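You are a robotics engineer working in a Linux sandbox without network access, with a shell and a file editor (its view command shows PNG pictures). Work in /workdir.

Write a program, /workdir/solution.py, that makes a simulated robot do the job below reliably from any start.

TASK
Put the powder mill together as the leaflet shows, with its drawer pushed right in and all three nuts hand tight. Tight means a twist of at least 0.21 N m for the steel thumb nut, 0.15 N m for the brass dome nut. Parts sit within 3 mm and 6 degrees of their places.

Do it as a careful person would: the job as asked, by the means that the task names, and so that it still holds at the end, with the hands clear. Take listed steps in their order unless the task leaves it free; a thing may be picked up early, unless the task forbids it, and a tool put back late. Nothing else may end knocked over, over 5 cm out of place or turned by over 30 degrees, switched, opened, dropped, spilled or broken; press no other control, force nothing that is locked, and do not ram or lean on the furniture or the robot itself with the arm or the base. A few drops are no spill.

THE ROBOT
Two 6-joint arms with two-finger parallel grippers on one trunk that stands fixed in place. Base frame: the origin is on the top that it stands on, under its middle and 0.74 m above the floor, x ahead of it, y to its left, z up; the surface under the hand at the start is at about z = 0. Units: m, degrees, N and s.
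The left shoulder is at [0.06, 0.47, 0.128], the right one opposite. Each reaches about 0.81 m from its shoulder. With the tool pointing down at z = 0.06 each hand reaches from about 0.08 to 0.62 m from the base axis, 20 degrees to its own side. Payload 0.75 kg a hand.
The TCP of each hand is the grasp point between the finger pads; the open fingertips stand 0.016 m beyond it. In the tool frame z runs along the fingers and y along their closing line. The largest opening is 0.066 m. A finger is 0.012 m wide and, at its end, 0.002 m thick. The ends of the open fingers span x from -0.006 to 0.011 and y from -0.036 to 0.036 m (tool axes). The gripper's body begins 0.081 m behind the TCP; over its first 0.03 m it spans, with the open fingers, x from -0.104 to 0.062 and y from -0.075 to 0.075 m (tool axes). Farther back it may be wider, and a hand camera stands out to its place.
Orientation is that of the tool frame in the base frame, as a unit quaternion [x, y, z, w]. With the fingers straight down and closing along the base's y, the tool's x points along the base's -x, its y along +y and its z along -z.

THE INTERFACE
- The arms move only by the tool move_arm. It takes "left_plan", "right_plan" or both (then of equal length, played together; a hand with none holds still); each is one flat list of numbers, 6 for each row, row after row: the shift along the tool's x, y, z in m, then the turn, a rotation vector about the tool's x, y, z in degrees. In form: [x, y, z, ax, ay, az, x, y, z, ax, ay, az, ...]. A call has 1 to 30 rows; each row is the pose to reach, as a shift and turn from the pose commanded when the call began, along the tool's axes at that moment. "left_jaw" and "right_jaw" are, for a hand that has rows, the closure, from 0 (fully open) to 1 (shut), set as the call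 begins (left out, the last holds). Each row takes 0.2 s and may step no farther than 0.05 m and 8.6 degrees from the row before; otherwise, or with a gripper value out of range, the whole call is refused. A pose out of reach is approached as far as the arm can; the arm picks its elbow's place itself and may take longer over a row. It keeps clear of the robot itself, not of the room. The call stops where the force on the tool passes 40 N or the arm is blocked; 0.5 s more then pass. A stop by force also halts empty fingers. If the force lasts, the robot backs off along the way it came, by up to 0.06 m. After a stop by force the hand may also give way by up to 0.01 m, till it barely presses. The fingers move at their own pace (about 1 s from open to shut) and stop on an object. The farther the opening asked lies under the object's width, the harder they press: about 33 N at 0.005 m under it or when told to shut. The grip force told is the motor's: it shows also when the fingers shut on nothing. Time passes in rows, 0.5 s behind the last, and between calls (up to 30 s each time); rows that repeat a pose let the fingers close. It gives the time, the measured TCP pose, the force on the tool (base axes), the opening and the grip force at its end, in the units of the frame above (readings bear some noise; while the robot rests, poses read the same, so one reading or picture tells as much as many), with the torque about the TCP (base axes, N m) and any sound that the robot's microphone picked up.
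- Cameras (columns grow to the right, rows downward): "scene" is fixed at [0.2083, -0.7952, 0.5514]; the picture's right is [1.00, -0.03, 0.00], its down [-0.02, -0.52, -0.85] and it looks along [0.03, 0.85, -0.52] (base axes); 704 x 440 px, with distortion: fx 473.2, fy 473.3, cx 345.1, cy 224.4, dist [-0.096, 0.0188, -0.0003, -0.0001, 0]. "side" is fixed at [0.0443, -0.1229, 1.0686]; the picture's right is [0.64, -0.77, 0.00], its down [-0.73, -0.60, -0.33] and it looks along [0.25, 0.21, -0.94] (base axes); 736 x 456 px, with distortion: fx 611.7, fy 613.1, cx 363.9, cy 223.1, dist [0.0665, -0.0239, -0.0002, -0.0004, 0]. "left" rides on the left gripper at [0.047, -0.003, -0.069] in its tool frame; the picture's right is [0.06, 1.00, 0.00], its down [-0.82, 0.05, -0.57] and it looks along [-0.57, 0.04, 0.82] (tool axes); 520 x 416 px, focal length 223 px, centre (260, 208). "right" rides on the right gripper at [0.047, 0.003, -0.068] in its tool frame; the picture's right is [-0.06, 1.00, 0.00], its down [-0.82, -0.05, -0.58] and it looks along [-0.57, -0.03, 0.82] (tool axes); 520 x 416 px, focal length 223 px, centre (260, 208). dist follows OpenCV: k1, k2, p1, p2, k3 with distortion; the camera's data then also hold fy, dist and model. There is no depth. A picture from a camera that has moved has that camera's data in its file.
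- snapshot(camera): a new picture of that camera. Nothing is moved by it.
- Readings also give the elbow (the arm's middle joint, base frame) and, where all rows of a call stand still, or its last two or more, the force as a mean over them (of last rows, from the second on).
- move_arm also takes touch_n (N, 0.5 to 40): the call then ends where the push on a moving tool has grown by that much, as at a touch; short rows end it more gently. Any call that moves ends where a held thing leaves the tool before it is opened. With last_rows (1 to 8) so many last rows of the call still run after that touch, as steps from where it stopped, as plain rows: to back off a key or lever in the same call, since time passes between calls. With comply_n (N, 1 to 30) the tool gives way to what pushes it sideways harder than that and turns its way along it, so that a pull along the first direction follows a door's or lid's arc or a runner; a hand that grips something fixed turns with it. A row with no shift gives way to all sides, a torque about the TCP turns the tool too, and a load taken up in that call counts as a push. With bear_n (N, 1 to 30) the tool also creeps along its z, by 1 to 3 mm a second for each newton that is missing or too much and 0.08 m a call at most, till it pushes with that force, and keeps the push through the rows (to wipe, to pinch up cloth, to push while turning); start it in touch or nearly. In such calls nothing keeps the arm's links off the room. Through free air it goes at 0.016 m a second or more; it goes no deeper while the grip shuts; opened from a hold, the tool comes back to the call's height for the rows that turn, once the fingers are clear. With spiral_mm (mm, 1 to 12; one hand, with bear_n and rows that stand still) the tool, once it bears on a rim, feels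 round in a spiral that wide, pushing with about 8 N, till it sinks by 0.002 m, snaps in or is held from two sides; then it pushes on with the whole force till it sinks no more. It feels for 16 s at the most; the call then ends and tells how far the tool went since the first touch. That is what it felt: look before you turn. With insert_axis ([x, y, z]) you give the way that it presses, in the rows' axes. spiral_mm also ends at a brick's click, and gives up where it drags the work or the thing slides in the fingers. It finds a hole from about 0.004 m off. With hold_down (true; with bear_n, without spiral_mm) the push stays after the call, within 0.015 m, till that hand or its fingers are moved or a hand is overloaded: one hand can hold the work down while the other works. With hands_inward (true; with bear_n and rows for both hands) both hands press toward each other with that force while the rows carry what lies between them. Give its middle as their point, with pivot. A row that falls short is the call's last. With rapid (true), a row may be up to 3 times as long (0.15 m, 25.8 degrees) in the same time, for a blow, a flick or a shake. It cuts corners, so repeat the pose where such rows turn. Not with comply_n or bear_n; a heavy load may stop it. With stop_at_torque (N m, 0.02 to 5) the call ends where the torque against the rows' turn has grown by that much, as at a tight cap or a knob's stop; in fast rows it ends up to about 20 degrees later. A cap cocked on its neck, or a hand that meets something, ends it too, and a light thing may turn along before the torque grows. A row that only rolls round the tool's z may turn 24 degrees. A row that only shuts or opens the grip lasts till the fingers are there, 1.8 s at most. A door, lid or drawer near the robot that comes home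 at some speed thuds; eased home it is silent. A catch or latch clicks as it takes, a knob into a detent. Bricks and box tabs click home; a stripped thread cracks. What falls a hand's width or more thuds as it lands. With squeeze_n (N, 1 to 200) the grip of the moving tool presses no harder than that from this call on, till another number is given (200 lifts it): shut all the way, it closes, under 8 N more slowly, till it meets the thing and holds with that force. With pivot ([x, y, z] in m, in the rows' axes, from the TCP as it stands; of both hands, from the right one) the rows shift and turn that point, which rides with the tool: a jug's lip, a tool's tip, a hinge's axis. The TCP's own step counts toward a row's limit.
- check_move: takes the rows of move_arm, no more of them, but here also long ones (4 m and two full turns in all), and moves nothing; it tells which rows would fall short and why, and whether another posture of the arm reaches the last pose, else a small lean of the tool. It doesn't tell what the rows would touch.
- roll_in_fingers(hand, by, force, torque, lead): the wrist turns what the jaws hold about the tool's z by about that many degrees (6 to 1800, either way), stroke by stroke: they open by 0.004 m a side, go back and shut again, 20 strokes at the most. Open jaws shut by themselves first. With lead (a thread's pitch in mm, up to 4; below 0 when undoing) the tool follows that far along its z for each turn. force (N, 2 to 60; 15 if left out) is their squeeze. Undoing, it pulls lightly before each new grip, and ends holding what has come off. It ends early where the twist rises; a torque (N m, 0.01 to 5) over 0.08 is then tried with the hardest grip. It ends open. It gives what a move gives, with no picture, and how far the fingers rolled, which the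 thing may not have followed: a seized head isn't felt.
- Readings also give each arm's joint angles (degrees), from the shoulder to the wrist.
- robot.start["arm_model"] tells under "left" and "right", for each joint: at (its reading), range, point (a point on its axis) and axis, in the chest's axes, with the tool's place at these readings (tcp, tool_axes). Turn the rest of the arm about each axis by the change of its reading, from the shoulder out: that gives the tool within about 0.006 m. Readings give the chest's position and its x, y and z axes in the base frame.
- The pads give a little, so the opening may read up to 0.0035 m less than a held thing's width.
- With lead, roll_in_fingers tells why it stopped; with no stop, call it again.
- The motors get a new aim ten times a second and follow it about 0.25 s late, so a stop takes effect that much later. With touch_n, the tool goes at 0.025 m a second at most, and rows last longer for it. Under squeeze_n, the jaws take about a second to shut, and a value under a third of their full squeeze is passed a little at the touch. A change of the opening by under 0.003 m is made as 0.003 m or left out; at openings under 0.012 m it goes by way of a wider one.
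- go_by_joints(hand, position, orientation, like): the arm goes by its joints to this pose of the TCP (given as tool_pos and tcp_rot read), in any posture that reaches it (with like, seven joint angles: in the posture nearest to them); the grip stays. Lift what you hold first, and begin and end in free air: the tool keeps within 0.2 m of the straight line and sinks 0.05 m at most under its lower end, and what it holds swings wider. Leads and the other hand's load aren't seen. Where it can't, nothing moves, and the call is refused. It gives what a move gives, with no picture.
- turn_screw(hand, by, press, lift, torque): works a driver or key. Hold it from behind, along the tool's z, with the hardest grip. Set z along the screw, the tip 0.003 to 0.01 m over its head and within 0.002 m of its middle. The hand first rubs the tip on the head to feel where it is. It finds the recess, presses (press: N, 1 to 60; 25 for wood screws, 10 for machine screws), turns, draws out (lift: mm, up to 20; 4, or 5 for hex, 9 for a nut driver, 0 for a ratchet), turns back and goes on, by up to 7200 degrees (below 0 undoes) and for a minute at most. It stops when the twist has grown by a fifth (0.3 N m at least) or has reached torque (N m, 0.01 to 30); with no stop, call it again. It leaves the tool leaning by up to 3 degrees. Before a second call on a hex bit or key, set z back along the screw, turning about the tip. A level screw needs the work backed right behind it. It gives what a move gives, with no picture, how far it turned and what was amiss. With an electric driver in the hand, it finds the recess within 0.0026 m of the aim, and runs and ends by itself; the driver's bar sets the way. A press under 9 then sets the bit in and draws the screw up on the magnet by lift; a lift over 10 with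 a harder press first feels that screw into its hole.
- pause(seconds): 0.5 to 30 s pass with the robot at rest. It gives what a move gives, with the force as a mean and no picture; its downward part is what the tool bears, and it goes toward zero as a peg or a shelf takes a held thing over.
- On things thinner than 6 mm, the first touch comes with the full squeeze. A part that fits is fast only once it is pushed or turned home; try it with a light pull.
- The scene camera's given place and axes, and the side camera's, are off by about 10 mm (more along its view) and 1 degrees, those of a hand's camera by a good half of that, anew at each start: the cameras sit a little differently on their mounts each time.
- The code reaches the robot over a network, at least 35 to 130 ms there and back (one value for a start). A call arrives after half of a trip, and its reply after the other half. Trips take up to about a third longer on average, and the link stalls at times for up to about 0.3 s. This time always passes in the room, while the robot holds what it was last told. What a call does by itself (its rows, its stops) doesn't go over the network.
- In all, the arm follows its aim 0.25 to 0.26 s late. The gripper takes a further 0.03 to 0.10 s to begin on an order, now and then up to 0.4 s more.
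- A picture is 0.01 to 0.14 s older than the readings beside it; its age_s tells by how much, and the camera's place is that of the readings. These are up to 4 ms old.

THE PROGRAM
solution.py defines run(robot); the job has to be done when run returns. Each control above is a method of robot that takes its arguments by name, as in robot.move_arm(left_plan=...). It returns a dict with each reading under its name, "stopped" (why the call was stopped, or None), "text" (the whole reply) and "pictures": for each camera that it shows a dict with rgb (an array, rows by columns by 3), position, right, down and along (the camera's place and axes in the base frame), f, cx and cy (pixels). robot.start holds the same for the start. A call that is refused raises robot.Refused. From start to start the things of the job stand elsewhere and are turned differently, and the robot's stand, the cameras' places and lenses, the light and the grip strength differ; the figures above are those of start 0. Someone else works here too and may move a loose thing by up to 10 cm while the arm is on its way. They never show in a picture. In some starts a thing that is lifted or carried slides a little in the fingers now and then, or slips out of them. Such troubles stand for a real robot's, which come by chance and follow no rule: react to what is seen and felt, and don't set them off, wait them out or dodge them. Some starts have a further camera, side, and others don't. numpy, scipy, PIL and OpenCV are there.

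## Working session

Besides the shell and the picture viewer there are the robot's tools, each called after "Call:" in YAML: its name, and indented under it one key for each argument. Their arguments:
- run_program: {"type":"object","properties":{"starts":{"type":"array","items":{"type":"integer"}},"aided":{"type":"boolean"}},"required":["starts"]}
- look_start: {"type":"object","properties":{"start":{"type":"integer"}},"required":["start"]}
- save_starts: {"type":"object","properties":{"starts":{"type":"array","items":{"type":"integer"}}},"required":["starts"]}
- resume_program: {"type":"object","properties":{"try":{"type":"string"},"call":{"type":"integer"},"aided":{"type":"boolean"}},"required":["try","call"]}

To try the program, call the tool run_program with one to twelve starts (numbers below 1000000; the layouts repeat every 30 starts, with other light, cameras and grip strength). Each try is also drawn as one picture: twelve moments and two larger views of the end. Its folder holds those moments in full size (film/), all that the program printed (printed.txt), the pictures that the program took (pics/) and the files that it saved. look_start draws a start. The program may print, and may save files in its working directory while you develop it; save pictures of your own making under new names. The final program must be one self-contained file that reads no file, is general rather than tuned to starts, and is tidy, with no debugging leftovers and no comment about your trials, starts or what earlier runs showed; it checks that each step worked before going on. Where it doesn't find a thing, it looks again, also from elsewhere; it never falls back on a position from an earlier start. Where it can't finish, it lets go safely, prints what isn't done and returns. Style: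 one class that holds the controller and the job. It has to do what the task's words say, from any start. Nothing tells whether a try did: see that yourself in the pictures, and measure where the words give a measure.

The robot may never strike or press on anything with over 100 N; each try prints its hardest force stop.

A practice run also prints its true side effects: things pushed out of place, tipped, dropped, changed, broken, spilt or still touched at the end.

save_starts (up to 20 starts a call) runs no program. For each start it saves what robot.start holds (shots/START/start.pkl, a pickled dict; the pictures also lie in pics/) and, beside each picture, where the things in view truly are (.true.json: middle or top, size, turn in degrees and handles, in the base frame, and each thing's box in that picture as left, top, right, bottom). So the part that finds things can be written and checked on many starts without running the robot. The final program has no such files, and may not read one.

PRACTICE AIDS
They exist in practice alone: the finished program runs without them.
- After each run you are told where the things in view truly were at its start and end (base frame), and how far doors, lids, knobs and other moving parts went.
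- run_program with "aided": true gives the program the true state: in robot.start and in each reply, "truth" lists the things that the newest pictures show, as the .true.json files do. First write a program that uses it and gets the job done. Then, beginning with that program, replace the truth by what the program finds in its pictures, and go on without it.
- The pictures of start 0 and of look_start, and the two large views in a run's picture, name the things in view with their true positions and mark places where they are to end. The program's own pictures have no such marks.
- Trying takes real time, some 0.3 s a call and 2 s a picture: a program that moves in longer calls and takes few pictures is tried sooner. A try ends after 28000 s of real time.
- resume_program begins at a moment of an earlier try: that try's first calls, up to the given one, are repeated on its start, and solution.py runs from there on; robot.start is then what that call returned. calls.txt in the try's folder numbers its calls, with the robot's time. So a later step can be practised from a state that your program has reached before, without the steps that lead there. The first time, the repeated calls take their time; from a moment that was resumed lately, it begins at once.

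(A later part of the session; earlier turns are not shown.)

```bash
cd /workdir; cat src/37_find.py src/35_map.py; sed -n 60,203p src/20_shapes.py
```

```text
# ---------------------------------------------------------------------------- finding things

def look_of(level, turns, *tints):
    """How a thing looks from above.

    level is the height of its clearest outline, in mm, and turns are the ways it may point. The
    tints tell by how much its first solids are lighter, redder and yellower than the bench.
    """
    return Record(rest=np.eye(4), level=level * MM, band=0.5 * MM, turns=turns, tints=np.float32(tints))


BRASS, STEEL = (-0.5, 0.24, 0.68), (0.15, 0.03, 0.01)
WALNUT, BEECH = (-0.35, 0.31, 0.22), (-0.25, 0.24, 0.35)
LOOKS = {
    'mill': look_of(61.8, range(-24, 25, 4), WALNUT, WALNUT),
    'leaflet': look_of(0, range(-27, 28, 2), (0.35, 0.06, 0.08)),
    'stand': look_of(20, range(-45, 45, 5), BEECH),
    'drawer': look_of(33, range(0, 360, 5), BEECH, (-0.45, 0.2, 0.5)),
    'ring burr': look_of(22, (0,), STEEL),
    'spindle': look_of(35, (0,), STEEL),
    'hopper': look_of(54, (0,), BRASS),
    'bridge bar': look_of(12, range(0, 180, 3), (-0.4, -0.25, 0.18)),
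    'thumb nut': look_of(14, (0,), STEEL),
    'collar': look_of(18, (0,), (0.25, 0.07, 0.09)),
    'crank': look_of(10, range(0, 360, 4), (-0.4, 0.6, 0.07), (-0.4, 0.6, 0.07)),
    'dome nut': look_of(12, (0,), BRASS),
}
SKY = Record(focal=6000, centre=np.full(2, 750), free=np.ones((1500, 1500), np.uint8),
             camera=shift(z=2) @ turn('z', 90) @ turn('x', 180))
TO_TINT = np.float32([[1 / 3, 1, 0], [1 / 3, -1, 1], [1 / 3, 0, -1]])
WORK_AREA = np.s_[80:420, 50:790]


def outline(kind, pose):
    """Points on the edges that a thing shows from above, and their normals as a map has them."""
    points, normals = visible_edges(SKY, SHAPES[kind], inverse(SKY.camera) @ pose)
    return apply(pose, points), doubled(normals)


def tipped_looks(kind):
    """How a part looks in each of the ways in which it can lie after a fall."""
    for rest in tipped_rests(kind):
        yield Record(rest=rest, level=np.median(outline(kind, rest)[0][:, 2]), band=10 * MM,
                     turns=range(0, 360, 4), tints=LOOKS[kind].tints)


def overhead(picture, level):
    """A picture laid on the bench map at a height: its edges, its tint and each cell's weight."""
    lens = np.diag([picture.focal, picture.focal, 1.0])
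    lens[:2, 2] = picture.centre
    x, y = MAP_CORNER + CELL / 2
    warp = lens @ inverse(picture.camera)[:3] @ [[0, CELL, x], [CELL, 0, y], [0, 0, level], [0, 0, 1]]
    rays = np.dstack([*np.indices(picture.free.shape)[::-1], np.ones(picture.free.shape)]) @ inverse(lens).T
    steep = np.maximum(-rays @ picture.camera[2, :3] / np.linalg.norm(rays, axis=2), 0)
    height = max(picture.camera[2, 3] - level, 0.1)
    light = cv2.GaussianBlur(picture.light, (0, 0), 0.3 * CELL * picture.focal / height)
    flags = cv2.WARP_INVERSE_MAP | cv2.INTER_LINEAR
    laid, weight = (cv2.warpPerspective(image, warp, MAP_SIZE[::-1], flags=flags)
                    for image in (np.sqrt(light), np.float32(picture.free * steep ** 4 * 0.3 / height)))
    tint = cv2.transform(cv2.log(laid + 8), TO_TINT.T)
    bench = tint[WORK_AREA][weight[WORK_AREA] > 0.1]
    return direction_field(laid), tint - (np.median(bench[::5], axis=0) if len(bench) else 0), weight


def likeness(tint, wanted):
    """How near the tints of a map are to the wanted one, from 0 to 1."""
    scale = np.float32([0.6, 0.06, 0.06]) + np.float32([0, 0.3, 0.3]) * np.abs(wanted)
    return np.exp(-0.5 * np.square(tint - wanted) @ scale ** -2)


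def template_mean(layer, points, values):
    """For each cell: the mean of a map at these offsets, each taken times its value."""
    index = (points[:, :2] / CELL).round().astype(int)
    half = np.abs(index).max()
    kernel = np.zeros((2 * half + 1,) * 2, np.float32)
    np.add.at(kernel, tuple((index + half).T), values / len(points))
    return cv2.filter2D(layer, -1, kernel, borderType=cv2.BORDER_CONSTANT)


def match_map(kind, look, pictures):
    """For each cell of the bench map: how well a kind of thing fits there, and at which turn."""
    layers, total = 0, 0.15
    for picture in pictures:
        field, tint, weight = overhead(picture, look.level)
        layers = layers + weight * np.stack([*cv2.split(field), *(likeness(tint, t) for t in look.tints)])
        total = total + weight
    layers = layers / total
    faces = [np.unique((apply(look.rest, np.vstack(solid.skin)) * [1, 1, 0]).round(3), axis=0)
             for solid in SHAPES[kind].solids]
    best, turns = np.zeros(MAP_SIZE), np.zeros(MAP_SIZE)
    for angle in look.turns:
        spin = turn('z', angle)
        points, normals = outline(kind, spin @ look.rest)
        level = np.abs(points[:, 2] - look.level) < look.band
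        edges = sum(template_mean(layers[k], points[level], normals[level, k]) for k in (0, 1))
        colours = [template_mean(layer, apply(spin, face), 1) for layer, face in zip(layers[2:], faces)]
        score = (edges + 0.2) * np.sqrt(np.maximum(np.mean(colours, axis=0), 0))
        turns[score > best] = angle
        best = np.maximum(best, score)
    return best, turns


def best_matches(score, turns, count, apart):
    """The poses and scores of the best few places of a match map within the work area."""
    left = np.zeros(MAP_SIZE)
    left[WORK_AREA] = score[WORK_AREA]
    for _ in range(count):
        cell = np.unravel_index(left.argmax(), MAP_SIZE)
        yield shift(*(MAP_CORNER + CELL * (np.array(cell) + 0.5))) @ turn('z', turns[cell]), left[cell]
        cv2.circle(left, (int(cell[1]), int(cell[0])), int(apart / CELL), 0, -1)


def verify(kind, pose, doubt, pictures, random):
    """How well a shape's edges agree with the best views of a place, and the pose they suggest."""
    views = [(picture, inverse(picture.camera) @ pose) for picture in pictures]
    views = [(picture, seen, *visible_edges(picture, SHAPES[kind], seen)) for picture, seen in views]
    total, score, step = 10.0, 0.0, np.zeros(6)
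    for picture, seen, points, normals in sorted(views, key=lambda view: -len(view[2]))[:4]:
        if len(points) >= 12:
            best = search_pose(picture, seen, doubt, points, normals, random)
            agreement = edge_agreement(picture, picture.field, seen, best[None], points, normals)[0]
            total += len(points)
            score += len(points) * agreement
            step += len(points) * best
    return score / total, pose @ twist(step / total)


def knob_first(pose, pictures):
    """A drawer's pose or its reverse, whichever has the yellower spot where the knob belongs."""
    poses = pose, pose @ turn('z', 180)
    ends = cells(np.array([apply(each, KNOB.point) for each in poses]))
    views = (overhead(picture, KNOB.point[2]) for picture in pictures)
    yellow, total = np.sum([(tint[ends][:, 2] * weight[ends], weight[ends]) for _, tint, weight in views], 0)
    return poses[np.argmax(yellow / (total + 0.02))]


def candidates(kind, look, count, pictures, random):
    """The likeliest poses of a kind of thing, each with a score, by its look and its edges.

    The outline of a part on its side leaves open which way it points.
    """
    size, tipped = np.ptp(SHAPES[kind].skin, axis=0).max(), tilt(look.rest) > 0
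    error = max(2.5, 0.02 * size / MM, 0.16 * tipped * look.level / MM)
    rocking = (2, 4, 4, 9) if tipped else (0, 0, 0, 2.5 * (len(look.turns) > 1))
    doubt = spread_of(look.rest, spread(error, error, *rocking))
    for place, match in best_matches(*match_map(kind, look, pictures), count, max(0.02, size / 4)):
        for angle in range(0, 360, 45) if tipped else (0,):
            agreement, pose = verify(kind, place @ turn('z', angle) @ look.rest, doubt, pictures, random)
            if kind == 'drawer':
                pose = knob_first(pose, pictures)
            yield max(match, 0.4 * tipped) * agreement ** 2, pose


def clutter_map(pictures, known):
    """The height of whatever doesn't look like the bench and lies outside the known cells.

    Nothing is taken to stand lower than 0.05 m, and broad things as rising steeply beyond that.
    """
    odd, total = 0, 0.03
    for picture in pictures:
        _, tint, weight = overhead(picture, 0.01)
        odd, total = odd + weight * (1 - likeness(tint / 1.6, np.zeros(3))), total + weight
    found = np.uint8((odd / total > 0.22) & ~known)
    found[:cells(np.array([0.1, 0]))[0]] = 0
    found = cv2.morphologyEx(found, cv2.MORPH_OPEN, disc(6 * MM))
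    found = cv2.morphologyEx(found, cv2.MORPH_CLOSE, disc(12 * MM))
    depth = cv2.distanceTransform(found, cv2.DIST_L2, 3) * CELL
    return found * np.clip(2.7 * depth, 0.05, 0.24)

# ---------------------------------------------------------------------------- the bench map

CELL = 2 * MM
MAP_CORNER = np.array([-0.16, -0.8])
MAP_SIZE = (500, 800)
MARGINS = (2 * MM, 4 * MM, 8 * MM, 14 * MM, 22 * MM)


def cells(points):
    index = np.clip(((points[..., :2] - MAP_CORNER) / CELL).astype(int), 0, np.array(MAP_SIZE) - 1)
    return index[..., 0], index[..., 1]


def disc(radius):
    size = 2 * round(radius / CELL) + 1
    return cv2.getStructuringElement(cv2.MORPH_ELLIPSE, (size, size))


def grown(relief):
    """A height map, grown sideways by each of the margins."""
    return [cv2.dilate(relief, disc(margin)) for margin in MARGINS]


def clearance(reliefs, points):
    """The widest of the margins that the points keep from everything on the bench."""
    index, kept = cells(points), 0.0
    for margin, relief in zip(MARGINS, reliefs):
        if np.any(points[:, 2] < relief[index]):
            break
        kept = margin
    return kept

    profile = profile[np.any(profile != np.roll(profile, 1, 0), 1)]
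    edges, skin = [], []
    for before, here, after in zip(np.roll(profile, 1, 0), profile, np.roll(profile, -1, 0)):
        a, b = here - before, after - here
        if here[1] > 0 and a @ b < 0.85 * np.linalg.norm(a) * np.linalg.norm(b):
            points, strides = around(here[1], here[0], EDGE_STEP)
            edges.append((apply(at, points), strides @ at[:3, :3].T))
        skin += [apply(at, around(radius, z, SKIN_STEP)[0])
                 for z, radius in [here, *between(here, after, SKIN_STEP)[0]]]
    widest = rows[:, 1].max()
    return Record(kind='lathe', rows=rows, at=at, edges=edges, skin=skin,
                  low=np.array([-widest, -widest, rows[0, 0]]),
                  high=np.array([widest, widest, rows[-1, 0]]))


def shape(*pieces):
    points, strides = (np.vstack(part) for part in zip(*(e for p in pieces for e in p.edges)))
    return Record(solids=[p for p in pieces if p.kind != 'mark'], points=points, strides=strides,
                  skin=np.vstack([np.empty((0, 3))] + [s for p in pieces for s in p.skin]))


def contour(solid, eye):
    """The edges along which a turned body curves away from the eye."""
    x, y, height = apply(inverse(solid.at), eye)
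    for (z0, r0, _), (z1, r1, _) in zip(solid.rows, solid.rows[1:]):
        if z1 - z0 < MM:
            continue
        cosine = (r0 + (r1 - r0) * (height - z0) / (z1 - z0)) / (np.hypot(x, y) + 1e-9)
        for sign in (1, -1) if abs(cosine) < 1 else ():
            angle = np.arctan2(y, x) + sign * np.arccos(cosine)
            ends = [[r * np.cos(angle), r * np.sin(angle), z] for r, z in ((r0, z0), (r1, z1))]
            yield between(*apply(solid.at, np.array(ends)), EDGE_STEP)


def hidden(body, points, eye):
    """Which points lie behind a shape; all in the shape's own frame."""
    skin = 0.2 * MM
    result = np.zeros(len(points), bool)
    for solid in body.solids:
        back = inverse(solid.at)
        start, end = apply(back, points), apply(back, eye)
        ray = end - start + 1e-12
        near, far = (solid.low + skin - start) / ray, (solid.high - skin - start) / ray
        enter = np.maximum(np.minimum(near, far).max(1), 0)
        leave = np.minimum(np.maximum(near, far).min(1), 1)
        hit = enter < leave
        if hit.any() and (solid.kind == 'lathe' or solid.taper < 1):
            along = np.linspace(enter[hit], leave[hit], 30)
            x, y, z = (start[hit] + along[..., None] * ray[hit]).T
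            if solid.kind == 'lathe':
                radius, heights = np.hypot(x, y), solid.rows[:, 0] + 1e-7 * np.arange(len(solid.rows))
                outer, bore = (np.interp(z, heights, solid.rows[:, k]) for k in (1, 2))
                inside = (radius < outer - skin) & ((radius > bore + skin) | (bore <= 0))
            else:
                scale = np.interp(x, (solid.low[0], solid.high[0]), (1, solid.taper))
                inside = np.abs(y) < scale * solid.high[1] - skin
            hit[hit] = inside.any(1)
        result |= hit
    return result


POST = 52
ALONG_X = turn('y', 90)
SHAPES = {
    'trunk': shape(
        lathe((0, 50, 0), (35, 50, 0), (35, 32, 0), (90, 32, 0)),
        lathe((0, 22, 0), (450, 22, 0), at=shift(-0.01, 0, 0.09) @ turn('y', -17)),
        *(lathe((0, 90, 0), (15, 90, 0), (15, 60, 0), (180, 60, 0), at=shift(*shoulder(side)[:2]))
          for side in SIDES.values())),
    'mill': shape(
        block((-105, 60), (-70, 70), (0, 7.7)),
        block((-54, 55), (-64, 64), (43, 61.8)),
        lathe((61.8, 31, 23.5), (70, 31, 23.5)),
        hole(4.1, 0, 0, 61.8), hole(2.7, 12.5, 0, 61.8), hole(2.7, -12.5, 0, 61.8),
        *(piece for s in (1, -1) for piece in (
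            block((-52, 52), sorted((32 * s, 60.5 * s)), (7.7, 43)),
            lathe((61.8, 6, 0), (130, 6, 0), (130, 3.9, 0), (156.5, 3.9, 0),
                  at=shift(y=s * POST * MM)),
            line((-12.3, 70 * s, 2), (-12.3, 92.3 * s, 2), (12.3, 92.3 * s, 2), (12.3, 70 * s, 2))))),
    'stand': shape(block((-20, 20), (-20, 20), (0, 20))),
    'leaflet': shape(block((0, 1), (-210, 210), (0, 305), at=shift(x=-0.093) @ turn('y', 30))),
    'drawer': shape(
        block((-43.6, 43.6), (-27.7, 27.7), (0, 33)),
        loop((-40.5, -24.5, 33), (40.5, -24.5, 33), (40.5, 24.5, 33), (-40.5, 24.5, 33)),
        lathe((-62.7, 5.6, 0), (-60.1, 8.6, 0), (-53.2, 8.6, 0), (-50.3, 3.8, 0), (-43.6, 3.8, 0),
              at=shift(z=19 * MM) @ ALONG_X)),
    'ring burr': shape(lathe((0, 23, 13.2), (22, 22.4, 17.9))),
    'spindle': shape(
        lathe((0, 3.7, 0), (13, 3.7, 0), (13, 11.7, 0), (35, 7.1, 0), (35, 6, 0), (110, 6, 0),
              (110, 5, 0), (127.4, 5, 0), (127.4, 3, 0), (141, 3, 0))),
    'hopper': shape(lathe((0, 27, 23.7), (14, 27, 23.7), (36, 43, 39.8), (54, 43, 39.8))),
    'bridge bar': shape(
        block((-67, 67), (-11, 11), (0, 12)),
        hole(6.7, 0, 0, 12), hole(4.5, POST, 0, 12), hole(4.5, -POST, 0, 12)),
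    'thumb nut': shape(lathe((0, 5.3, 5.2), (4.2, 13.8, 4.3), (14, 13.8, 4.3))),
    'collar': shape(lathe((0, 12, 6.2), (18, 12, 6.2))),
    'crank': shape(
        block((-11.3, 82.8), (-13, 13), (0, 10), taper=0.62),
        lathe((10, 11.1, 4.9), (18, 11.1, 4.9)),
        lathe((10, 7.1, 0), (20, 10.7, 0), (37.4, 11.1, 0), (44, 7, 0), at=shift(x=75.3 * MM))),
    'dome nut': shape(
        lathe((0, 12.5, 0), (12, 12.5, 0), (12, 9.8, 0), (16.2, 8.9, 0), (19.7, 6.3, 0),
              (21.4, 3.4, 0), (22, 0, 0))),
}
GRIPPER_BODY = np.array(list(itertools.product((-104, 62), (-75, 75), (-135, -76)))) * MM
DOORWAY = block((-185, -105), (-58, 58), (0, 1)).skin[0]


def finger_edges(width):
    """The clearest edges of both fingers at this opening, in the tool's frame."""
    edges = [((-2.05, 0.25, 13), (-17.4, 4.44, -30)), ((9.16, 3.07, 13), (16.8, 19.5, -25)),
             ((1.42, 2.15, -5), (-7.56, 4.6, -30)), ((-0.5, -0.1, 15.1), (6, -0.05, 15.3))]
    return shape(*(line(*[(x, s * (y + width / 2 / MM), z) for x, y, z in edge])
                   for edge in edges for s in (1, -1)))


def finger_hull(width, side, heights, count=2):
    """Points on the wedge that encloses a finger, at these distances from its tip."""
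    points = []
    for up in heights:
        across = np.linspace(-2 - 0.37 * up, 9 + 0.22 * up, count)
        outward = np.linspace(0, 2.2 + 0.43 * up, count)
        points += [(x, side * (y + width / 2 / MM), FINGERTIP / MM - up)
                   for x in across for y in outward if x in across[[0, -1]] or y in outward[[0, -1]]]
    return np.array(points) * MM


def finger_points(width):
    heights = [0, 3, 6, 10, 14, 19, 25, 32, 40, 50, 60, 72, 85]
    return np.vstack([finger_hull(width, side, heights, 5) for side in (1, -1)])


@functools.lru_cache(maxsize=64)
def gripper_points(width):
    """Points on the fingers, the gripper's body and the wrist, in the tool's frame."""
    parts = [finger_points(width)]
    for x, y, levels in (((-106, 66), (-77, 77), (-76, -95, -115, -135)),
                         ((-60, 60), (-60, 60), (-160, -185, -210, -235))):
        grid = np.stack(np.meshgrid(np.linspace(*x, 19), np.linspace(*y, 17), levels), -1).reshape(-1, 3)
        outer = np.isin(grid[:, 0], x) | np.isin(grid[:, 1], y) | (grid[:, 2] == -76)
        parts.append(grid[outer] * MM)
    camera = itertools.product((32, 42, 52, 62), (-15, -5, 5, 15), (-56,))
    return np.vstack([*parts, np.array(list(camera)) * MM])
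```

```bash
cd /workdir; cat src/40_state.py src/50_motion.py
```

```text
# ---------------------------------------------------------------------------- the job

ARM_DOUBT = block_diag(spread(1.5, 1.5, 2, 0.3, 0.3, 0.3), np.diag([1.5, 1.5, 1.5, 2.5, 2, 1.5]) ** 2)
SLACK_DOUBT = np.diag([0.1, 0.12, 0.12, 0.2, 0.2, 0.2]) ** 2
MOUNT_DOUBT = spread(5.5, 5.5, 10, 0.5, 0.5, 0.5)
FIT_DOUBT = spread(0.15, 0.15, 0.2, 0.1, 0.1, 0.1)
FIXED = np.zeros((6, 6))

# A view is the left TCP's place, its turn toward the middle and its lean; the right one mirrors it.
VIEWS = ((0.27, 0.1, 0.28, 90, 0), (0.37, 0.2, 0.28, 90, 0), (0.32, 0.3, 0.28, 0, 8),
         (0.24, 0.22, 0.28, -35, 0), (0.16, 0.2, 0.28, 0, 0), (0.28, 0.45, 0.28, 80, 0))
FAR_VIEWS = ((0.47, 0.46, 0.305, 90, 0), (0.43, 0.28, 0.305, 80, 0))


class MillAssembly:
    """The controller and the job."""

    def __init__(self, robot):
        self.robot = robot
        self.random = np.random.default_rng(0)
        self.state = np.zeros(0)
        self.cov = np.zeros((0, 0))
        self.things = {}
        self.mishaps = 0
        self.sought = None
        self.upset = set()
        self.clutter = np.zeros(MAP_SIZE, np.float32)
        self.arms = [Record(name=name, side=side, parent=None, anchor=None, load=None,
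                            slot=self.new_slot(block_diag(ARM_DOUBT, SLACK_DOUBT)),
                            trim=np.zeros((2, 6)), watcher=None)
                     for name, side in SIDES.items()]
        self.read(robot.start)
        for arm in self.arms:
            arm.aim = arm.fitted_at = arm.joints
            mount = (inverse(arm_links(arm.side, arm.joints)[2])
                     @ camera_pose(robot.start['pictures'][arm.name]))
            arm.camera = Record(parent=arm, anchor=mount, slot=self.new_slot(MOUNT_DOUBT))
        self.add_thing('trunk', 'trunk', np.eye(4))

    # ------------------------------------------------------------------ what is where

    def new_slot(self, covariance):
        start = len(self.state)
        self.state = np.r_[self.state, np.zeros(len(covariance))]
        self.cov = block_diag(self.cov, covariance)
        return np.arange(start, len(self.state))

    def add_thing(self, name, kind, pose, doubt=FIXED):
        thing = self.things.get(name) or Record(name=name, kind=kind, shape=SHAPES[kind],
                                                slot=self.new_slot(FIXED))
        self.things[name] = thing
        self.attach(thing, None, pose, doubt)
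        return thing

    def attach(self, thing, parent, pose, doubt=FIXED):
        """Forgets where a thing was: it is now at this pose, and moves with that parent."""
        thing.parent = parent
        thing.anchor = pose if parent is None else inverse(self.pose(parent)) @ pose
        self.state[thing.slot] = 0
        self.cov[thing.slot, :] = self.cov[:, thing.slot] = 0
        self.cov[np.ix_(thing.slot, thing.slot)] = doubt

    def tool(self, arm, joints, state=None):
        """Where the TCP truly is at these joint readings."""
        base, offset, slack = (self.state if state is None else state)[arm.slot].reshape(3, 6)
        foot = shoulder(arm.side)
        return (shift(*foot) @ twist(base) @ shift(*-foot)
                @ arm_links(arm.side, joints + offset + slack)[2])

    def joints_for(self, arm, tool):
        """The joint readings at which the TCP truly is at this pose."""
        base, offset, slack = self.state[arm.slot].reshape(3, 6)
        foot = shoulder(arm.side)
        upright = shift(*foot) @ inverse(twist(base)) @ shift(*-foot)
        return arm_joints(arm.side, upright @ tool) - offset - slack

    def pose(self, item, picture=None, state=None):
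        """The pose of a hand, a camera or a thing, now or when a picture was taken."""
        state = self.state if state is None else state
        if item.anchor is None:
            return self.tool(item, picture.joints[item.name] if picture else item.joints, state)
        local = item.anchor @ twist(state[item.slot])
        return local if item.parent is None else self.pose(item.parent, picture, state) @ local

    def in_view(self, thing, picture, state):
        """A thing's pose in the camera, and how its twist changes with the state."""
        def seen(values):
            return (inverse(self.pose(picture.arm.camera, picture, values))
                    @ self.pose(thing, picture, values))

        pose, slopes = seen(state), np.zeros((6, len(state)))
        back, chains = inverse(pose), [set(), set()]
        for chain, item in zip(chains, (thing, picture.arm.camera)):
            while item is not None:
                chain.update(item.slot)
                item = item.parent
        for k in chains[0] ^ chains[1]:
            nudged = state.copy()
            nudged[k] += 1e-5
            change = (back @ seen(nudged)) / 1e-5
            slopes[:, k] = *change[:3, 3], *np.degrees([change[2, 1], change[0, 2], change[1, 0]])
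        return pose, slopes

    def scene(self, picture, without):
        """The shapes and poses, in the camera's frame, of all things but one."""
        to_camera = inverse(self.pose(picture.arm.camera, picture))
        return [(thing.shape, to_camera @ self.pose(thing, picture))
                for thing in self.things.values() if thing is not without]

    def fit(self, thing, picture, moved):
        """Lays the edges of a thing, which may have moved by a covariance, on a picture.

        Returns the state that this suggests, and how well the edges then agree. A mere glimpse
        of the mill isn't used, as it would mislead the arms.
        """
        fewest = 60 if thing.name == 'mill' else 12
        others, state, cov = self.scene(picture, thing), self.state, self.cov.copy()
        cov[np.ix_(thing.slot, thing.slot)] += moved
        pose, slopes = self.in_view(thing, picture, state)
        points, normals = visible_edges(picture, thing.shape, pose, others)
        if len(points) < fewest:
            return Record(agreement=-1)
        guess = pose @ twist(search_pose(picture, pose, slopes @ cov @ slopes.T + FIT_DOUBT,
                                         points, normals, self.random))
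        for reach in (3, 2.5, 2, 1.5):
            points, normals = visible_edges(picture, thing.shape, guess, others)
            if len(points) < fewest:
                return Record(agreement=-1)
            information, pull = edge_evidence(picture, guess, points, normals, reach)
            pose, slopes = self.in_view(thing, picture, state)
            miss = untwist(inverse(guess) @ pose) + slopes @ (self.state - state)
            link = cov @ slopes.T
            doubt = slopes @ link + FIT_DOUBT
            blend = inverse(np.eye(6) + information @ doubt)
            push = blend @ (pull - information @ miss)
            state = self.state + link @ push
            guess = guess @ twist(miss + doubt @ push)
        agreement = edge_agreement(picture, picture.field, guess, np.zeros((1, 6)), points, normals)[0]
        surprise = np.sqrt(push @ doubt @ push)
        cov -= link @ blend @ information @ link.T
        return Record(state=state, cov=(cov + cov.T) / 2, agreement=agreement * (surprise < 6))

    def find(self, thing, picture, least=0.3, moved=FIXED, scales=(1,)):
        """Corrects the state by a thing's edges in a picture. Returns whether they were found.

        Each wider scale of how the thing has moved is believed only if it fits clearly better.
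        """
        best = None
        for rank, scale in enumerate(scales):
            fit = self.fit(thing, picture, scale ** 2 * moved)
            if fit.agreement - 0.1 * rank > least:
                best, least = fit, fit.agreement - 0.1 * rank
            if least > 0.65:
                break
        if best:
            self.state, self.cov = best.state, best.cov
        return best is not None

    def snapshot(self, arm):
        shot = self.robot.snapshot(camera=arm.name)['pictures'][arm.name]
        picture = develop(shot)
        picture.arm, picture.width = arm, arm.width
        picture.joints = {each.name: each.joints for each in self.arms}
        picture.joints[arm.name] = arm_joints(arm.side, camera_pose(shot) @ inverse(arm.camera.anchor))
        return picture

    def mask_hands(self, picture):
        """Blanks in a picture the fingers beside its camera, and the other hand."""
        camera = picture.arm.camera
        to_camera = inverse(camera.anchor @ twist(self.state[camera.slot]))
        for side in (1, -1):
            finger, root = (finger_hull(picture.width, side, (start, 72)) for start in (0, 54))
            for hull in (np.vstack([finger, [-0.04, side * picture.width / 2, -0.09]]),
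                         np.vstack([root, root + [0, 0.1 * side, 0], [-0.04, 0.15 * side, -0.09]])):
                pixels = project(picture, apply(to_camera, hull)).round().astype(np.int32)
                cv2.fillConvexPoly(picture.free, cv2.convexHull(pixels), 0)
        other = self.other(picture.arm)
        to_camera = inverse(self.pose(camera, picture)) @ self.pose(other, picture)
        for hull in [*(finger_hull(other.width, side, (0, 95)) for side in (1, -1)), GRIPPER_BODY]:
            blank(picture.free, picture, apply(to_camera, hull))
        picture.free = cv2.erode(picture.free, np.ones((5, 5), np.uint8))

    def calibrate_mount(self, arm):
        """Finds the camera's place from the open fingers, and checks it with the fingers half shut."""
        def picture_at(width):
            self.set_jaws(arm, width)
            return self.snapshot(arm)

        def proven(fit):
            pose = inverse(arm.camera.anchor @ twist(fit.state[arm.camera.slot]))
            edges = visible_edges(half, finger_edges(half.width), pose)
            return edge_agreement(half, half.field, pose, np.zeros((1, 6)), *edges)[0] > 0.5

        wide, half = picture_at(OPENING), picture_at(OPENING / 2)
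        fingers = Record(name='fingers', shape=finger_edges(wide.width), parent=arm,
                         anchor=np.eye(4), slot=self.new_slot(FIXED))
        fits = [self.fit(fingers, wide, FIXED) for _ in range(8)]
        fits = [fit for fit in fits if fit.agreement > 0.5 and proven(fit)]
        if not fits:
            self.rise(arm, 0.01)
            raise Mishap(f'the {arm.name} fingers are not seen')
        best = max(fits, key=lambda fit: fit.agreement)
        self.state, self.cov = best.state, best.cov

    def age_slack(self, picture):
        """What was learnt of the slack in the joints fades as the arm moves on."""
        arm = picture.arm
        kept = np.exp(-np.abs(picture.joints[arm.name] - arm.fitted_at).sum() / 80 - 0.02)
        arm.fitted_at, slot = picture.joints[arm.name], arm.slot[12:]
        self.state[slot] *= kept
        self.cov[slot, :] *= kept
        self.cov[:, slot] *= kept
        self.cov[np.ix_(slot, slot)] += (1 - kept ** 2) * SLACK_DOUBT

    def look(self, arm):
        """A new picture from a hand's camera, already used to locate that hand by the mill."""
        picture = self.snapshot(arm)
        self.mask_hands(picture)
        self.age_slack(picture)
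        if 'mill' in self.things:
            self.find(self.things['mill'], picture)
        picture.camera = self.pose(arm.camera, picture)
        return picture

    # ------------------------------------------------------------------ moving

    def read(self, reply):
        """Takes in a reply; the TCP's position refines the joint angles, which are rounded."""
        for arm in self.arms:
            rounded = np.delete(reply[arm.name + '_joint angles'], 2)
            arm.joints = joints_toward(lambda joints: arm_links(arm.side, joints)[2][:3, 3], rounded,
                                       reply[arm.name + '_tool_pos'], np.full(6, 0.03), 0.12 * MM)
            arm.width, arm.force = reply[arm.name + '_gripper_width'], reply[arm.name + '_force']
        return reply

    def send(self, arm, aims, width=None):
        """Plays joint aims as rows of move_arm, in calls that turn the tool by less than half a turn."""
        aims = subdivide(arm.side, [arm.aim, *aims], 0.048, 8.3)[1:]
        jaw = {} if width is None else {arm.name + '_jaw': float(np.clip(1 - width / OPENING, 0, 1))}
        for start in range(0, len(aims), 21):
            batch = aims[start:start + 21]
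            back = inverse(arm_links(arm.side, arm.aim)[2])
            rows = np.ravel([untwist(back @ arm_links(arm.side, aim)[2]) for aim in batch])
            reply = self.read(self.robot.move_arm(**{arm.name + '_plan': rows.tolist()}, **jaw))
            arm.aim = batch[-1]
            if arm.load and arm.width < min(0.6 * arm.hold.width, arm.hold.width - 4 * MM):
                self.lose_load(arm)
            if reply['stopped'] or any('reach' in key for key in reply):
                raise Mishap(f'the {arm.name} arm fell short: {reply["stopped"] or "out of reach"}')

    def drive(self, arm, path, width=None, free=True):
        """Goes through joint waypoints, aiming past each by the lag that friction causes.

        In free air, that lag is trimmed by where the arm comes to rest.
        """
        start = last = arm.joints
        lag, way, aims = self.relaxed(arm) - start, np.zeros(6), []
        for goal in subdivide(arm.side, [start, *path], 0.04, 7.5)[1:]:
            moving = np.abs(goal - last) > 0.06
            way = np.where(moving, np.sign(goal - last), way)
            lag = np.where(moving, np.where(way < 0, *joint_lag(arm.side, goal) + arm.trim), lag)
            last = np.where(moving, goal, last)
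            aims.append(last + lag)
        self.send(arm, aims, width)
        if free:
            short = (last - arm.joints) * [way < 0, way > 0]
            arm.trim = np.clip(arm.trim + 0.25 * short, -0.3, 0.3)

    def straight(self, arm, start, end, stride):
        """Joint waypoints along the straight line between two poses of the tool."""
        step = untwist(inverse(start) @ end)
        count = int(max(np.linalg.norm(step[:3]) / stride, np.linalg.norm(step[3:]) / 5)) + 1
        return [self.joints_for(arm, start @ twist(step * (k + 1) / count)) for k in range(count)]

    def slide(self, arm, goal, stride=0.012, **options):
        """Moves the tool in a straight line, as far as the arm reaches."""
        path = list(itertools.takewhile(lambda joints: in_range(joints, 1),
                                        self.straight(arm, self.pose(arm), goal, stride)))
        if path:
            self.drive(arm, path, **options)

    def within_reach(self, arm, tool):
        """A pose of the tool, leant about its pads toward the shoulder if the elbow is too straight."""
        x, y, _ = tool[:3, 3] - shoulder(arm.side)
        pivot = shift(*apply(tool, PAD[:3, 3])) @ turn('z', np.degrees(np.arctan2(y, x)))
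        for lean in np.arange(0, 25, 0.5):
            leant = pivot @ turn('y', -lean) @ inverse(pivot) @ tool
            if self.joints_for(arm, leant)[2] > EASY_BEND:
                break
        return leant

    def rise(self, arm, height):
        """Raises an empty hand."""
        self.slide(arm, self.within_reach(arm, shift(z=height) @ self.pose(arm)))

    def creep(self, arm, goal, point, **options):
        """Takes a point of the tool's frame to its place in a pose.

        A short way is gone with the elbow still, as its friction would spoil the aim.
        """
        way = apply(goal, point) - apply(self.pose(arm), point)
        joints = joints_toward(lambda joints: apply(self.tool(arm, joints), point), arm.joints,
                               apply(goal, point), FINE_JOINTS, 0.4 * MM)
        if np.linalg.norm(untwist(inverse(goal) @ self.tool(arm, joints))[3:]) < 2:
            count = 2 + int(np.linalg.norm(way) / 0.003)
            self.drive(arm, np.linspace(arm.joints, joints, count)[1:], **options)
        else:
            self.slide(arm, goal, 3 * MM, **options)

    def settle(self, arm, goal, tolerance=1 * MM, point=np.zeros(3), stride=0.012):
        """Slides to a pose, and creeps until a point of the tool's frame is near enough its place."""
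        if gap(self.pose(arm), goal) > 5 * MM:
            self.slide(arm, goal, stride)
        for _ in range(4):
            error = apply(goal, point) - apply(self.pose(arm), point)
            if np.linalg.norm(error * [1, 1, 0.45]) < tolerance:
                break
            self.creep(arm, shift(z=-error[2] * (abs(error[2]) < 1.5 * tolerance)) @ goal, point)

    def relaxed(self, arm):
        """The aim that keeps the joints where they are, with no pull either way."""
        return arm.joints + np.mean(joint_lag(arm.side, arm.joints) + arm.trim, axis=0)

    def set_jaws(self, arm, width):
        self.send(arm, [self.relaxed(arm)], width)

    def roll(self, arm, degrees, step=23.0, rest=0, **options):
        """Turns the hand about its own axis, clockwise as seen from above. Returns the reply."""
        count = int(abs(degrees) / step) + 1
        rows = np.outer(np.minimum(np.arange(1, count + rest + 1) / count, 1), [0, 0, 0, 0, 0, degrees])
        reply = self.read(self.robot.move_arm(**{arm.name + '_plan': rows.ravel().tolist()}, **options))
        arm.aim = arm.aim - arm.side * degrees * np.eye(6)[5]
        if reply['stopped']:
            self.ease_off([arm])
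        return reply

    def ease_off(self, arms):
        """Lets these arms rest where they are, and sends both aims anew, as any stop moves both."""
        for arm in arms:
            arm.aim = self.relaxed(arm)
        for arm in self.arms:
            tool = arm_links(arm.side, arm.aim)[2]
            self.read(self.robot.go_by_joints(
                hand=arm.name, position=tool[:3, 3].tolist(), like=np.insert(arm.aim, 2, 0).tolist(),
                orientation=Rotation.from_matrix(tool[:3, :3]).as_quat().tolist()))
```

```bash
cd /workdir/runs; ls 043_start119; cat 043_start119/printed.txt | tail -30; grep -n -i -E "mishap|slipped|==" 043_start119/log.txt | head -40
```

```text
calls.txt
ck_01.pkl
ck_02.pkl
ck_03.pkl
ck_04.pkl
ck_05.pkl
ck_06.pkl
ck_07.pkl
film
film.png
lags.pkl
log.txt
ov
pics
printed.txt
solution.py
#350 put in the bridge bar: the bridge bar is not where it was
#394 put in the bridge bar: the fingers missed the bridge bar
#438 put in the bridge bar: the fingers missed the bridge bar
#478 put in the bridge bar: the bridge bar is not where it was
#518 put in the bridge bar: the bridge bar is not where it was
#558 put in the bridge bar: the bridge bar is not where it was
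calls 562 steps 7 wall 976 cpu 184 {'go_by_joints': (20, 12), 'move_arm': (341, 493), 'snapshot': (201, 102)}
1:===== find the cameras # 0
2:== checkpoint 01 call 10 t=6.4
3:===== look over the bench # 10
8:== checkpoint 02 call 34 t=36.8
9:===== start the drawer # 34
46:== checkpoint 03 call 91 t=120.2
47:===== push the drawer in # 91
60:== checkpoint 04 call 120 t=149.7
61:===== put in the ring burr # 120
84:== checkpoint 05 call 145 t=176.9
85:===== put in the spindle # 145
118:== checkpoint 06 call 191 t=225.4
119:===== put in the hopper # 191
145:== checkpoint 07 call 229 t=264.1
146:===== put in the bridge bar # 229
157:!! #239 put in the bridge bar: the bridge bar slipped out of the fingers
158:put in the bridge bar: the bridge bar slipped out of the fingers
205:===== let go # 558
```

```bash
cd /workdir/runs; cat 043_start150/printed.txt | tail -30; grep -n -i -E "mishap|slipped|==" 043_start150/log.txt | head -40; cat ../dev/t12.py
```

```text
#389 put in the thumb nut 2: there is no way to take the thumb nut 2
#424 put in the thumb nut 2: there is no way to take the thumb nut 2
#459 put in the thumb nut 2: there is no way to take the thumb nut 2
#494 put in the thumb nut 2: there is no way to take the thumb nut 2
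#529 put in the thumb nut 2: there is no way to take the thumb nut 2
#564 put in the thumb nut 2: there is no way to take the thumb nut 2
calls 566 steps 9 wall 980 cpu 197 {'go_by_joints': (20, 67), 'move_arm': (347, 445), 'snapshot': (199, 96)}
1:===== find the cameras # 0
2:== checkpoint 01 call 10 t=6.3
3:===== look over the bench # 10
10:== checkpoint 02 call 35 t=38.7
11:===== start the drawer # 35
34:== checkpoint 03 call 72 t=101.7
35:===== push the drawer in # 72
48:== checkpoint 04 call 99 t=126.4
49:===== put in the ring burr # 99
72:== checkpoint 05 call 129 t=158.7
73:===== put in the spindle # 129
99:== checkpoint 06 call 162 t=193.4
100:===== put in the hopper # 162
126:== checkpoint 07 call 205 t=248.1
127:===== put in the bridge bar # 205
153:== checkpoint 08 call 250 t=295.7
154:===== put in the thumb nut 1 # 250
177:== checkpoint 09 call 279 t=330.4
178:===== put in the thumb nut 2 # 279
189:!! #291 put in the thumb nut 2: the thumb nut 2 slipped out of the fingers
190:put in the thumb nut 2: the thumb nut 2 slipped out of the fingers
215:===== let go # 564
TRUE={v:k for k,v in NAMES.items()}
class Full(Dev):
    done=0
    def steps(s): return [(t,s.logged(t,f)) for t,f in super().steps()[s.done:UNTIL]]
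    def logged(s,t,f):
        def g():
            try: f()
            except (Mishap,s.robot.Refused) as m: print(f'!! #{s.robot.n} {t}: {m}'); raise
        return g
    def tr(s,name):
        """true pose of a part in the true mill frame"""
        T=[truepose(t) if abs(t['tilt'])<60 else None for t in s.robot.truth or [] if t['name']==TRUE.get(kind_of(name))]
        if not hasattr(s,'M'):
            for t in s.robot.truth or []:
                if t['name']=='burr spindle' and t['foot_top_z'][0]<.01: s.M=shift(*t['centre'][:2])@turn('z',t['yaw']+90)@shift(-.04,-.275)
        if not T or not hasattr(s,'M') or name not in s.things: return '-'
        e=inverse(s.pose(s.things['mill']))@s.pose(s.things[name]); L=[t for t in s.robot.truth if t['name']==TRUE[kind_of(name)]]
        t=min(L,key=lambda t:np.linalg.norm((inverse(s.M)@truepose(t))[:3,3]-e[:3,3])); P=inverse(s.M)@truepose(t)
        return f'true {np.round(P[:3,3]*1000,1)} y{heading(P):.0f} t{t["tilt"]} est {np.round(e[:3,3]*1000,1)} y{heading(e):.0f} t{tilt(e):.1f}'
    def attempt(s,title,step):
        print('=====',title,'#',s.robot.n,flush=True); r=super().attempt(title,step)
        if r and title!='let go':
            s.done+=1; s.flush(); s.checkpoint(f'{s.done:02d}')
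        return r
    def look(s,arm):
        p=super().look(arm); s.tr('spindle'); return p
    def take(s,part,g):
        print(f' take {part.name} {g.arm.name} pinch {g.hold.point*1000} cost {g.cost:.1f}+{g.take:.1f}+{g.put:.1f}'); super().take(part,g); print('  taken w',g.arm.width,s.tr(part.name))
    def check_load(s,arm,*a):
        try: super().check_load(arm,*a)
        finally:
            if arm.load: print('     load',s.tr(arm.load.name),'w',arm.width)
    def press(s,arm,*a,**k):
        r=super().press(arm,*a,**k); print(f'  press left {r*1000:.1f} F',s.robot.last[arm.name+'_force'],'off',np.round(s.offset(arm.load,a[0])*U,1)); return r
    def confirm(s,arm,part,seat):
        try: super().confirm(arm,part,seat)
        finally: print('  CONFIRM',part.name,s.tr(part.name))
    def twist_felt(s,arm,reply):
        r=super().twist_felt(arm,reply); print(f'    twist {r:.2f} wound {s.wound(arm):.0f} w {arm.width} tcp',np.round(apply(inverse(s.pose(s.things["mill"])),s.pose(arm)[:3,3])*1000,1)); return r
    def draw_up(s,arm,nut,idle):
        r=super().draw_up(arm,nut,idle); print(f'  DRAWN {np.round(r,2)} idle {idle:.2f}'); return r
    def grip_nut(s,arm,name,*a):
        super().grip_nut(arm,name,*a); print('   regrip w',arm.width,s.tr(name))
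    def locate(s,names,pics):
        r=super().locate(names,pics); print(' located',*[f'{n}{np.round(s.pose(s.things[n])[:2,3]*1000)}' for n in names if n not in r],'missing',r); return r
    def settle(s,arm,goal,*a,**k):
        n=s.robot.n; super().settle(arm,goal,*a,**k); p=a[1] if len(a)>1 else k.get('point',np.zeros(3))
        print(f'    settle {s.robot.n-n} err',np.round((apply(s.pose(arm),p)-apply(goal,p))*1000,1),'rot %.1f elbow %.0f'%(np.linalg.norm(untwist(inverse(goal)@s.pose(arm))[3:]),arm.joints[2]))
    def crank_direction(s,arm):
        r=super().crank_direction(arm); print(f'  CRANK {r:.1f}',s.tr('crank')); return r
    lags=[]
    def drive(s,arm,path,width=None,free=True):
        j0=arm.joints; super().drive(arm,path,width,free); s.lags.append(dict(n=s.robot.n,arm=arm.name,j0=j0,goal=path[-1],prev=path[-2] if len(path)>1 else j0,aim=arm.aim,j1=arm.joints,free=free,load=arm.load and arm.load.name,lag=arm.trim))
    def checkpoint(s,tag):
        super().checkpoint(tag); pickle.dump(s.lags,open('lags.pkl','wb'))
    def let_go(s,arm):
        print('  let go',arm.load.name,'w',arm.width); return super().let_go(arm)
def run(robot): guarded(Full(robot),Full.run)
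```

```bash
cd /workdir/runs; sed -n 146,205p 043_start119/log.txt | cut -c1-220; echo ------; sed -n 178,215p 043_start150/log.txt | cut -c1-220
```

```text
===== put in the bridge bar # 229
 take bridge bar right pinch [0. 0. 6.] cost 0.0+0.9+2.1
  #232 fit bridge bar True a=[0.74] d=[-0.6  0.4 -0.5 -0.1  0.1  0.4]
    settle 1 err [-0.5 -0.6 -0.1] rot 0.2 elbow 145
  #234 fit bridge bar True a=[0.74] d=[ 0.  -0.  -0.1  0.  -0.   0.1]
    settle 1 err [-0.  -0.4 -1. ] rot 0.2 elbow 146
  taken w 0.0216 true [-113.9 -242.3    0. ] y-49 t0 est [-118.7 -241.4    0. ] y-50 t0.0
  #238 fit bridge bar True a=[0.79] d=[-0.3  0.1  0.9  0.6 -0.  -0.1]
     load true [-118.  -242.4   27. ] y-49 t1 est [-122.2 -241.1   28. ] y-49 t0.4 w 0.0216
  #239 move_arm {'stopped': 'stopped in row 5 (right hand): the held thing left the tool; the commanded pose is now the measured one'}
  let go bridge bar w 0.0
!! #239 put in the bridge bar: the bridge bar slipped out of the fingers
put in the bridge bar: the bridge bar slipped out of the fingers
 located bridge bar[ 291. -410.] thumb nut 1[ 414. -300.] thumb nut 2[ 316. -327.] collar[ 414. -179.] crank[ 462. -559.] dome nut[ 476. -376.] missing []
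 take bridge bar right pinch [0. 0. 6.] cost 0.0+0.8+2.1
  #270 fit bridge bar False a=[0.24 0.24] d=[ 0. -0.  0.  0.  0.  0.]
!! #270 put in the bridge bar: the bridge bar is not where it was
put in the bridge bar: the bridge bar is not where it was
 located bridge bar[ 295. -408.] thumb nut 1[ 315. -327.] thumb nut 2[ 414. -300.] collar[ 413. -179.] crank[ 462. -559.] dome nut[ 476. -376.] missing []
 take bridge bar right pinch [0. 0. 6.] cost 0.7+0.8+2.1
  #310 fit bridge bar False a=[0.23 0.37] d=[-0.  0. -0.  0. -0.  0.]
!! #310 put in the bridge bar: the bridge bar is not where it was
put in the bridge bar: the bridge bar is not where it was
 located bridge bar[ 293. -409.] thumb nut 1[ 415. -300.] thumb nut 2[ 316. -327.] collar[ 413. -179.] crank[ 462. -559.] dome nut[ 476. -376.] missing []
 take bridge bar right pinch [0. 0. 6.] cost 1.1+0.8+2.3
  #350 fit bridge bar False a=[0.23 0.36] d=[ 0.  0. -0.  0.  0.  0.]
!! #350 put in the bridge bar: the bridge bar is not where it was
put in the bridge bar: the bridge bar is not where it was
 located bridge bar[ 293. -408.] thumb nut 1[ 414. -300.] thumb nut 2[ 316. -327.] collar[ 413. -178.] crank[ 462. -559.] dome nut[ 476. -376.] missing []
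 take bridge bar right pinch [0. 0. 6.] cost 1.0+0.8+2.3
  #390 fit bridge bar True a=[0.22 0.38] d=[-1.8 14.9  0.1 -0.   0.  -0.3]
    settle 1 err [ 0.2 -0.8  0.1] rot 0.4 elbow 126
  #392 fit bridge bar True a=[0.26 0.26] d=[-0.7  1.9 -0.2  0.  -0.  -0.1]
    settle 1 err [-0.1  0.   0.8] rot 0.4 elbow 127
!! #394 put in the bridge bar: the fingers missed the bridge bar
put in the bridge bar: the fingers missed the bridge bar
 located bridge bar[ 295. -392.] thumb nut 1[ 315. -327.] thumb nut 2[ 415. -301.] collar[ 413. -179.] crank[ 462. -559.] dome nut[ 476. -376.] missing []
 take bridge bar right pinch [0. 0. 6.] cost 1.4+0.8+2.2
  #434 fit bridge bar True a=[0.26 0.27] d=[ 5.  -4.   0.2 -0.1 -0.1  0. ]
    settle 1 err [ 0.3 -0.8 -0. ] rot 0.3 elbow 132
  #436 fit bridge bar True a=[0.22 0.22] d=[-0.   1.1  0.3 -0.   0.1  0.2]
    settle 1 err [-0.4 -0.4  0. ] rot 0.7 elbow 133
!! #438 put in the bridge bar: the fingers missed the bridge bar
put in the bridge bar: the fingers missed the bridge bar
 located bridge bar[ 296. -390.] thumb nut 1[ 316. -327.] thumb nut 2[ 415. -300.] collar[ 413. -179.] crank[ 462. -560.] dome nut[ 476. -376.] missing []
 take bridge bar right pinch [0. 0. 6.] cost 1.1+0.9+2.2
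  #478 fit bridge bar False a=[0.2  0.18] d=[ 0. -0.  0. -0. -0.  0.]
!! #478 put in the bridge bar: the bridge bar is not where it was
put in the bridge bar: the bridge bar is not where it was
 located bridge bar[ 295. -390.] thumb nut 1[ 316. -327.] thumb nut 2[ 415. -300.] collar[ 413. -179.] crank[ 462. -559.] dome nut[ 477. -376.] missing []
 take bridge bar right pinch [0. 0. 6.] cost 0.3+0.8+2.1
  #518 fit bridge bar False a=[0.23 0.24] d=[ 0. -0.  0. -0. -0.  0.]
!! #518 put in the bridge bar: the bridge bar is not where it was
put in the bridge bar: the bridge bar is not where it was
 located bridge bar[ 296. -391.] thumb nut 1[ 316. -327.] thumb nut 2[ 415. -300.] collar[ 413. -179.] crank[ 463. -559.] dome nut[ 476. -376.] missing []
 take bridge bar right pinch [0. 0. 6.] cost 0.6+0.8+2.1
  #558 fit bridge bar False a=[0.24 0.31] d=[ 0.  0.  0. -0.  0. -0.]
!! #558 put in the bridge bar: the bridge bar is not where it was
put in the bridge bar: the bridge bar is not where it was
===== let go # 558
------
===== put in the thumb nut 2 # 279
 take thumb nut 2 right pinch [0. 0. 7.] cost 1.0+1.6+2.4
  #283 fit thumb nut 2 True a=[0.94] d=[ 1.2  0.3  0.2  0.  -0.  -0. ]
    settle 2 err [-0.1  0.6 -0.1] rot 0.9 elbow 111
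  #286 fit thumb nut 2 True a=[0.88] d=[ 0.1 -0.   0.2  0.  -0.  -0. ]
    settle 1 err [-0.4 -0.5 -1.5] rot 0.4 elbow 112
  taken w 0.0267 true [ -44.3 -111.1    0. ] y129 t0 est [ -44.5 -110.7    0. ] y-138 t0.0
  #290 fit thumb nut 2 True a=[0.83] d=[-0.   0.2  0.3  1.   0.2  0. ]
     load true [ -45.3 -110.1   31. ] y129 t0 est [ -44.6 -110.4   31.7] y-138 t0.7 w 0.0267
  #291 move_arm {'stopped': 'stopped in row 6 (right hand): the held thing left the tool; the commanded pose is now the measured one', 'heard': 'thud'}
  let go thumb nut 2 w 0.0
!! #291 put in the thumb nut 2: the thumb nut 2 slipped out of the fingers
put in the thumb nut 2: the thumb nut 2 slipped out of the fingers
 located thumb nut 2[421. -11.] collar[ 320. -355.] crank[352. 146.] dome nut[ 350. -274.] missing []
!! #319 put in the thumb nut 2: there is no way to take the thumb nut 2
put in the thumb nut 2: there is no way to take the thumb nut 2
 located thumb nut 2[402.  -7.] collar[ 320. -355.] crank[352. 146.] dome nut[ 349. -274.] missing []
!! #354 put in the thumb nut 2: there is no way to take the thumb nut 2
put in the thumb nut 2: there is no way to take the thumb nut 2
 located thumb nut 2[419. -14.] collar[ 320. -355.] crank[352. 146.] dome nut[ 350. -274.] missing []
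!! #389 put in the thumb nut 2: there is no way to take the thumb nut 2
put in the thumb nut 2: there is no way to take the thumb nut 2
 located thumb nut 2[404.   9.] collar[ 320. -356.] crank[352. 146.] dome nut[ 350. -274.] missing []
!! #424 put in the thumb nut 2: there is no way to take the thumb nut 2
put in the thumb nut 2: there is no way to take the thumb nut 2
 located thumb nut 2[418. -21.] collar[ 320. -355.] crank[352. 146.] dome nut[ 350. -274.] missing []
!! #459 put in the thumb nut 2: there is no way to take the thumb nut 2
put in the thumb nut 2: there is no way to take the thumb nut 2
 located thumb nut 2[419. -30.] collar[ 320. -356.] crank[352. 146.] dome nut[ 350. -274.] missing []
!! #494 put in the thumb nut 2: there is no way to take the thumb nut 2
put in the thumb nut 2: there is no way to take the thumb nut 2
 located collar[ 320. -355.] crank[352. 146.] dome nut[ 350. -274.] missing ['thumb nut 2']
!! #529 put in the thumb nut 2: there is no way to take the thumb nut 2
put in the thumb nut 2: there is no way to take the thumb nut 2
 located collar[ 320. -355.] crank[352. 146.] dome nut[ 350. -274.] missing ['thumb nut 2']
!! #564 put in the thumb nut 2: there is no way to take the thumb nut 2
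put in the thumb nut 2: there is no way to take the thumb nut 2
===== let go # 564
```

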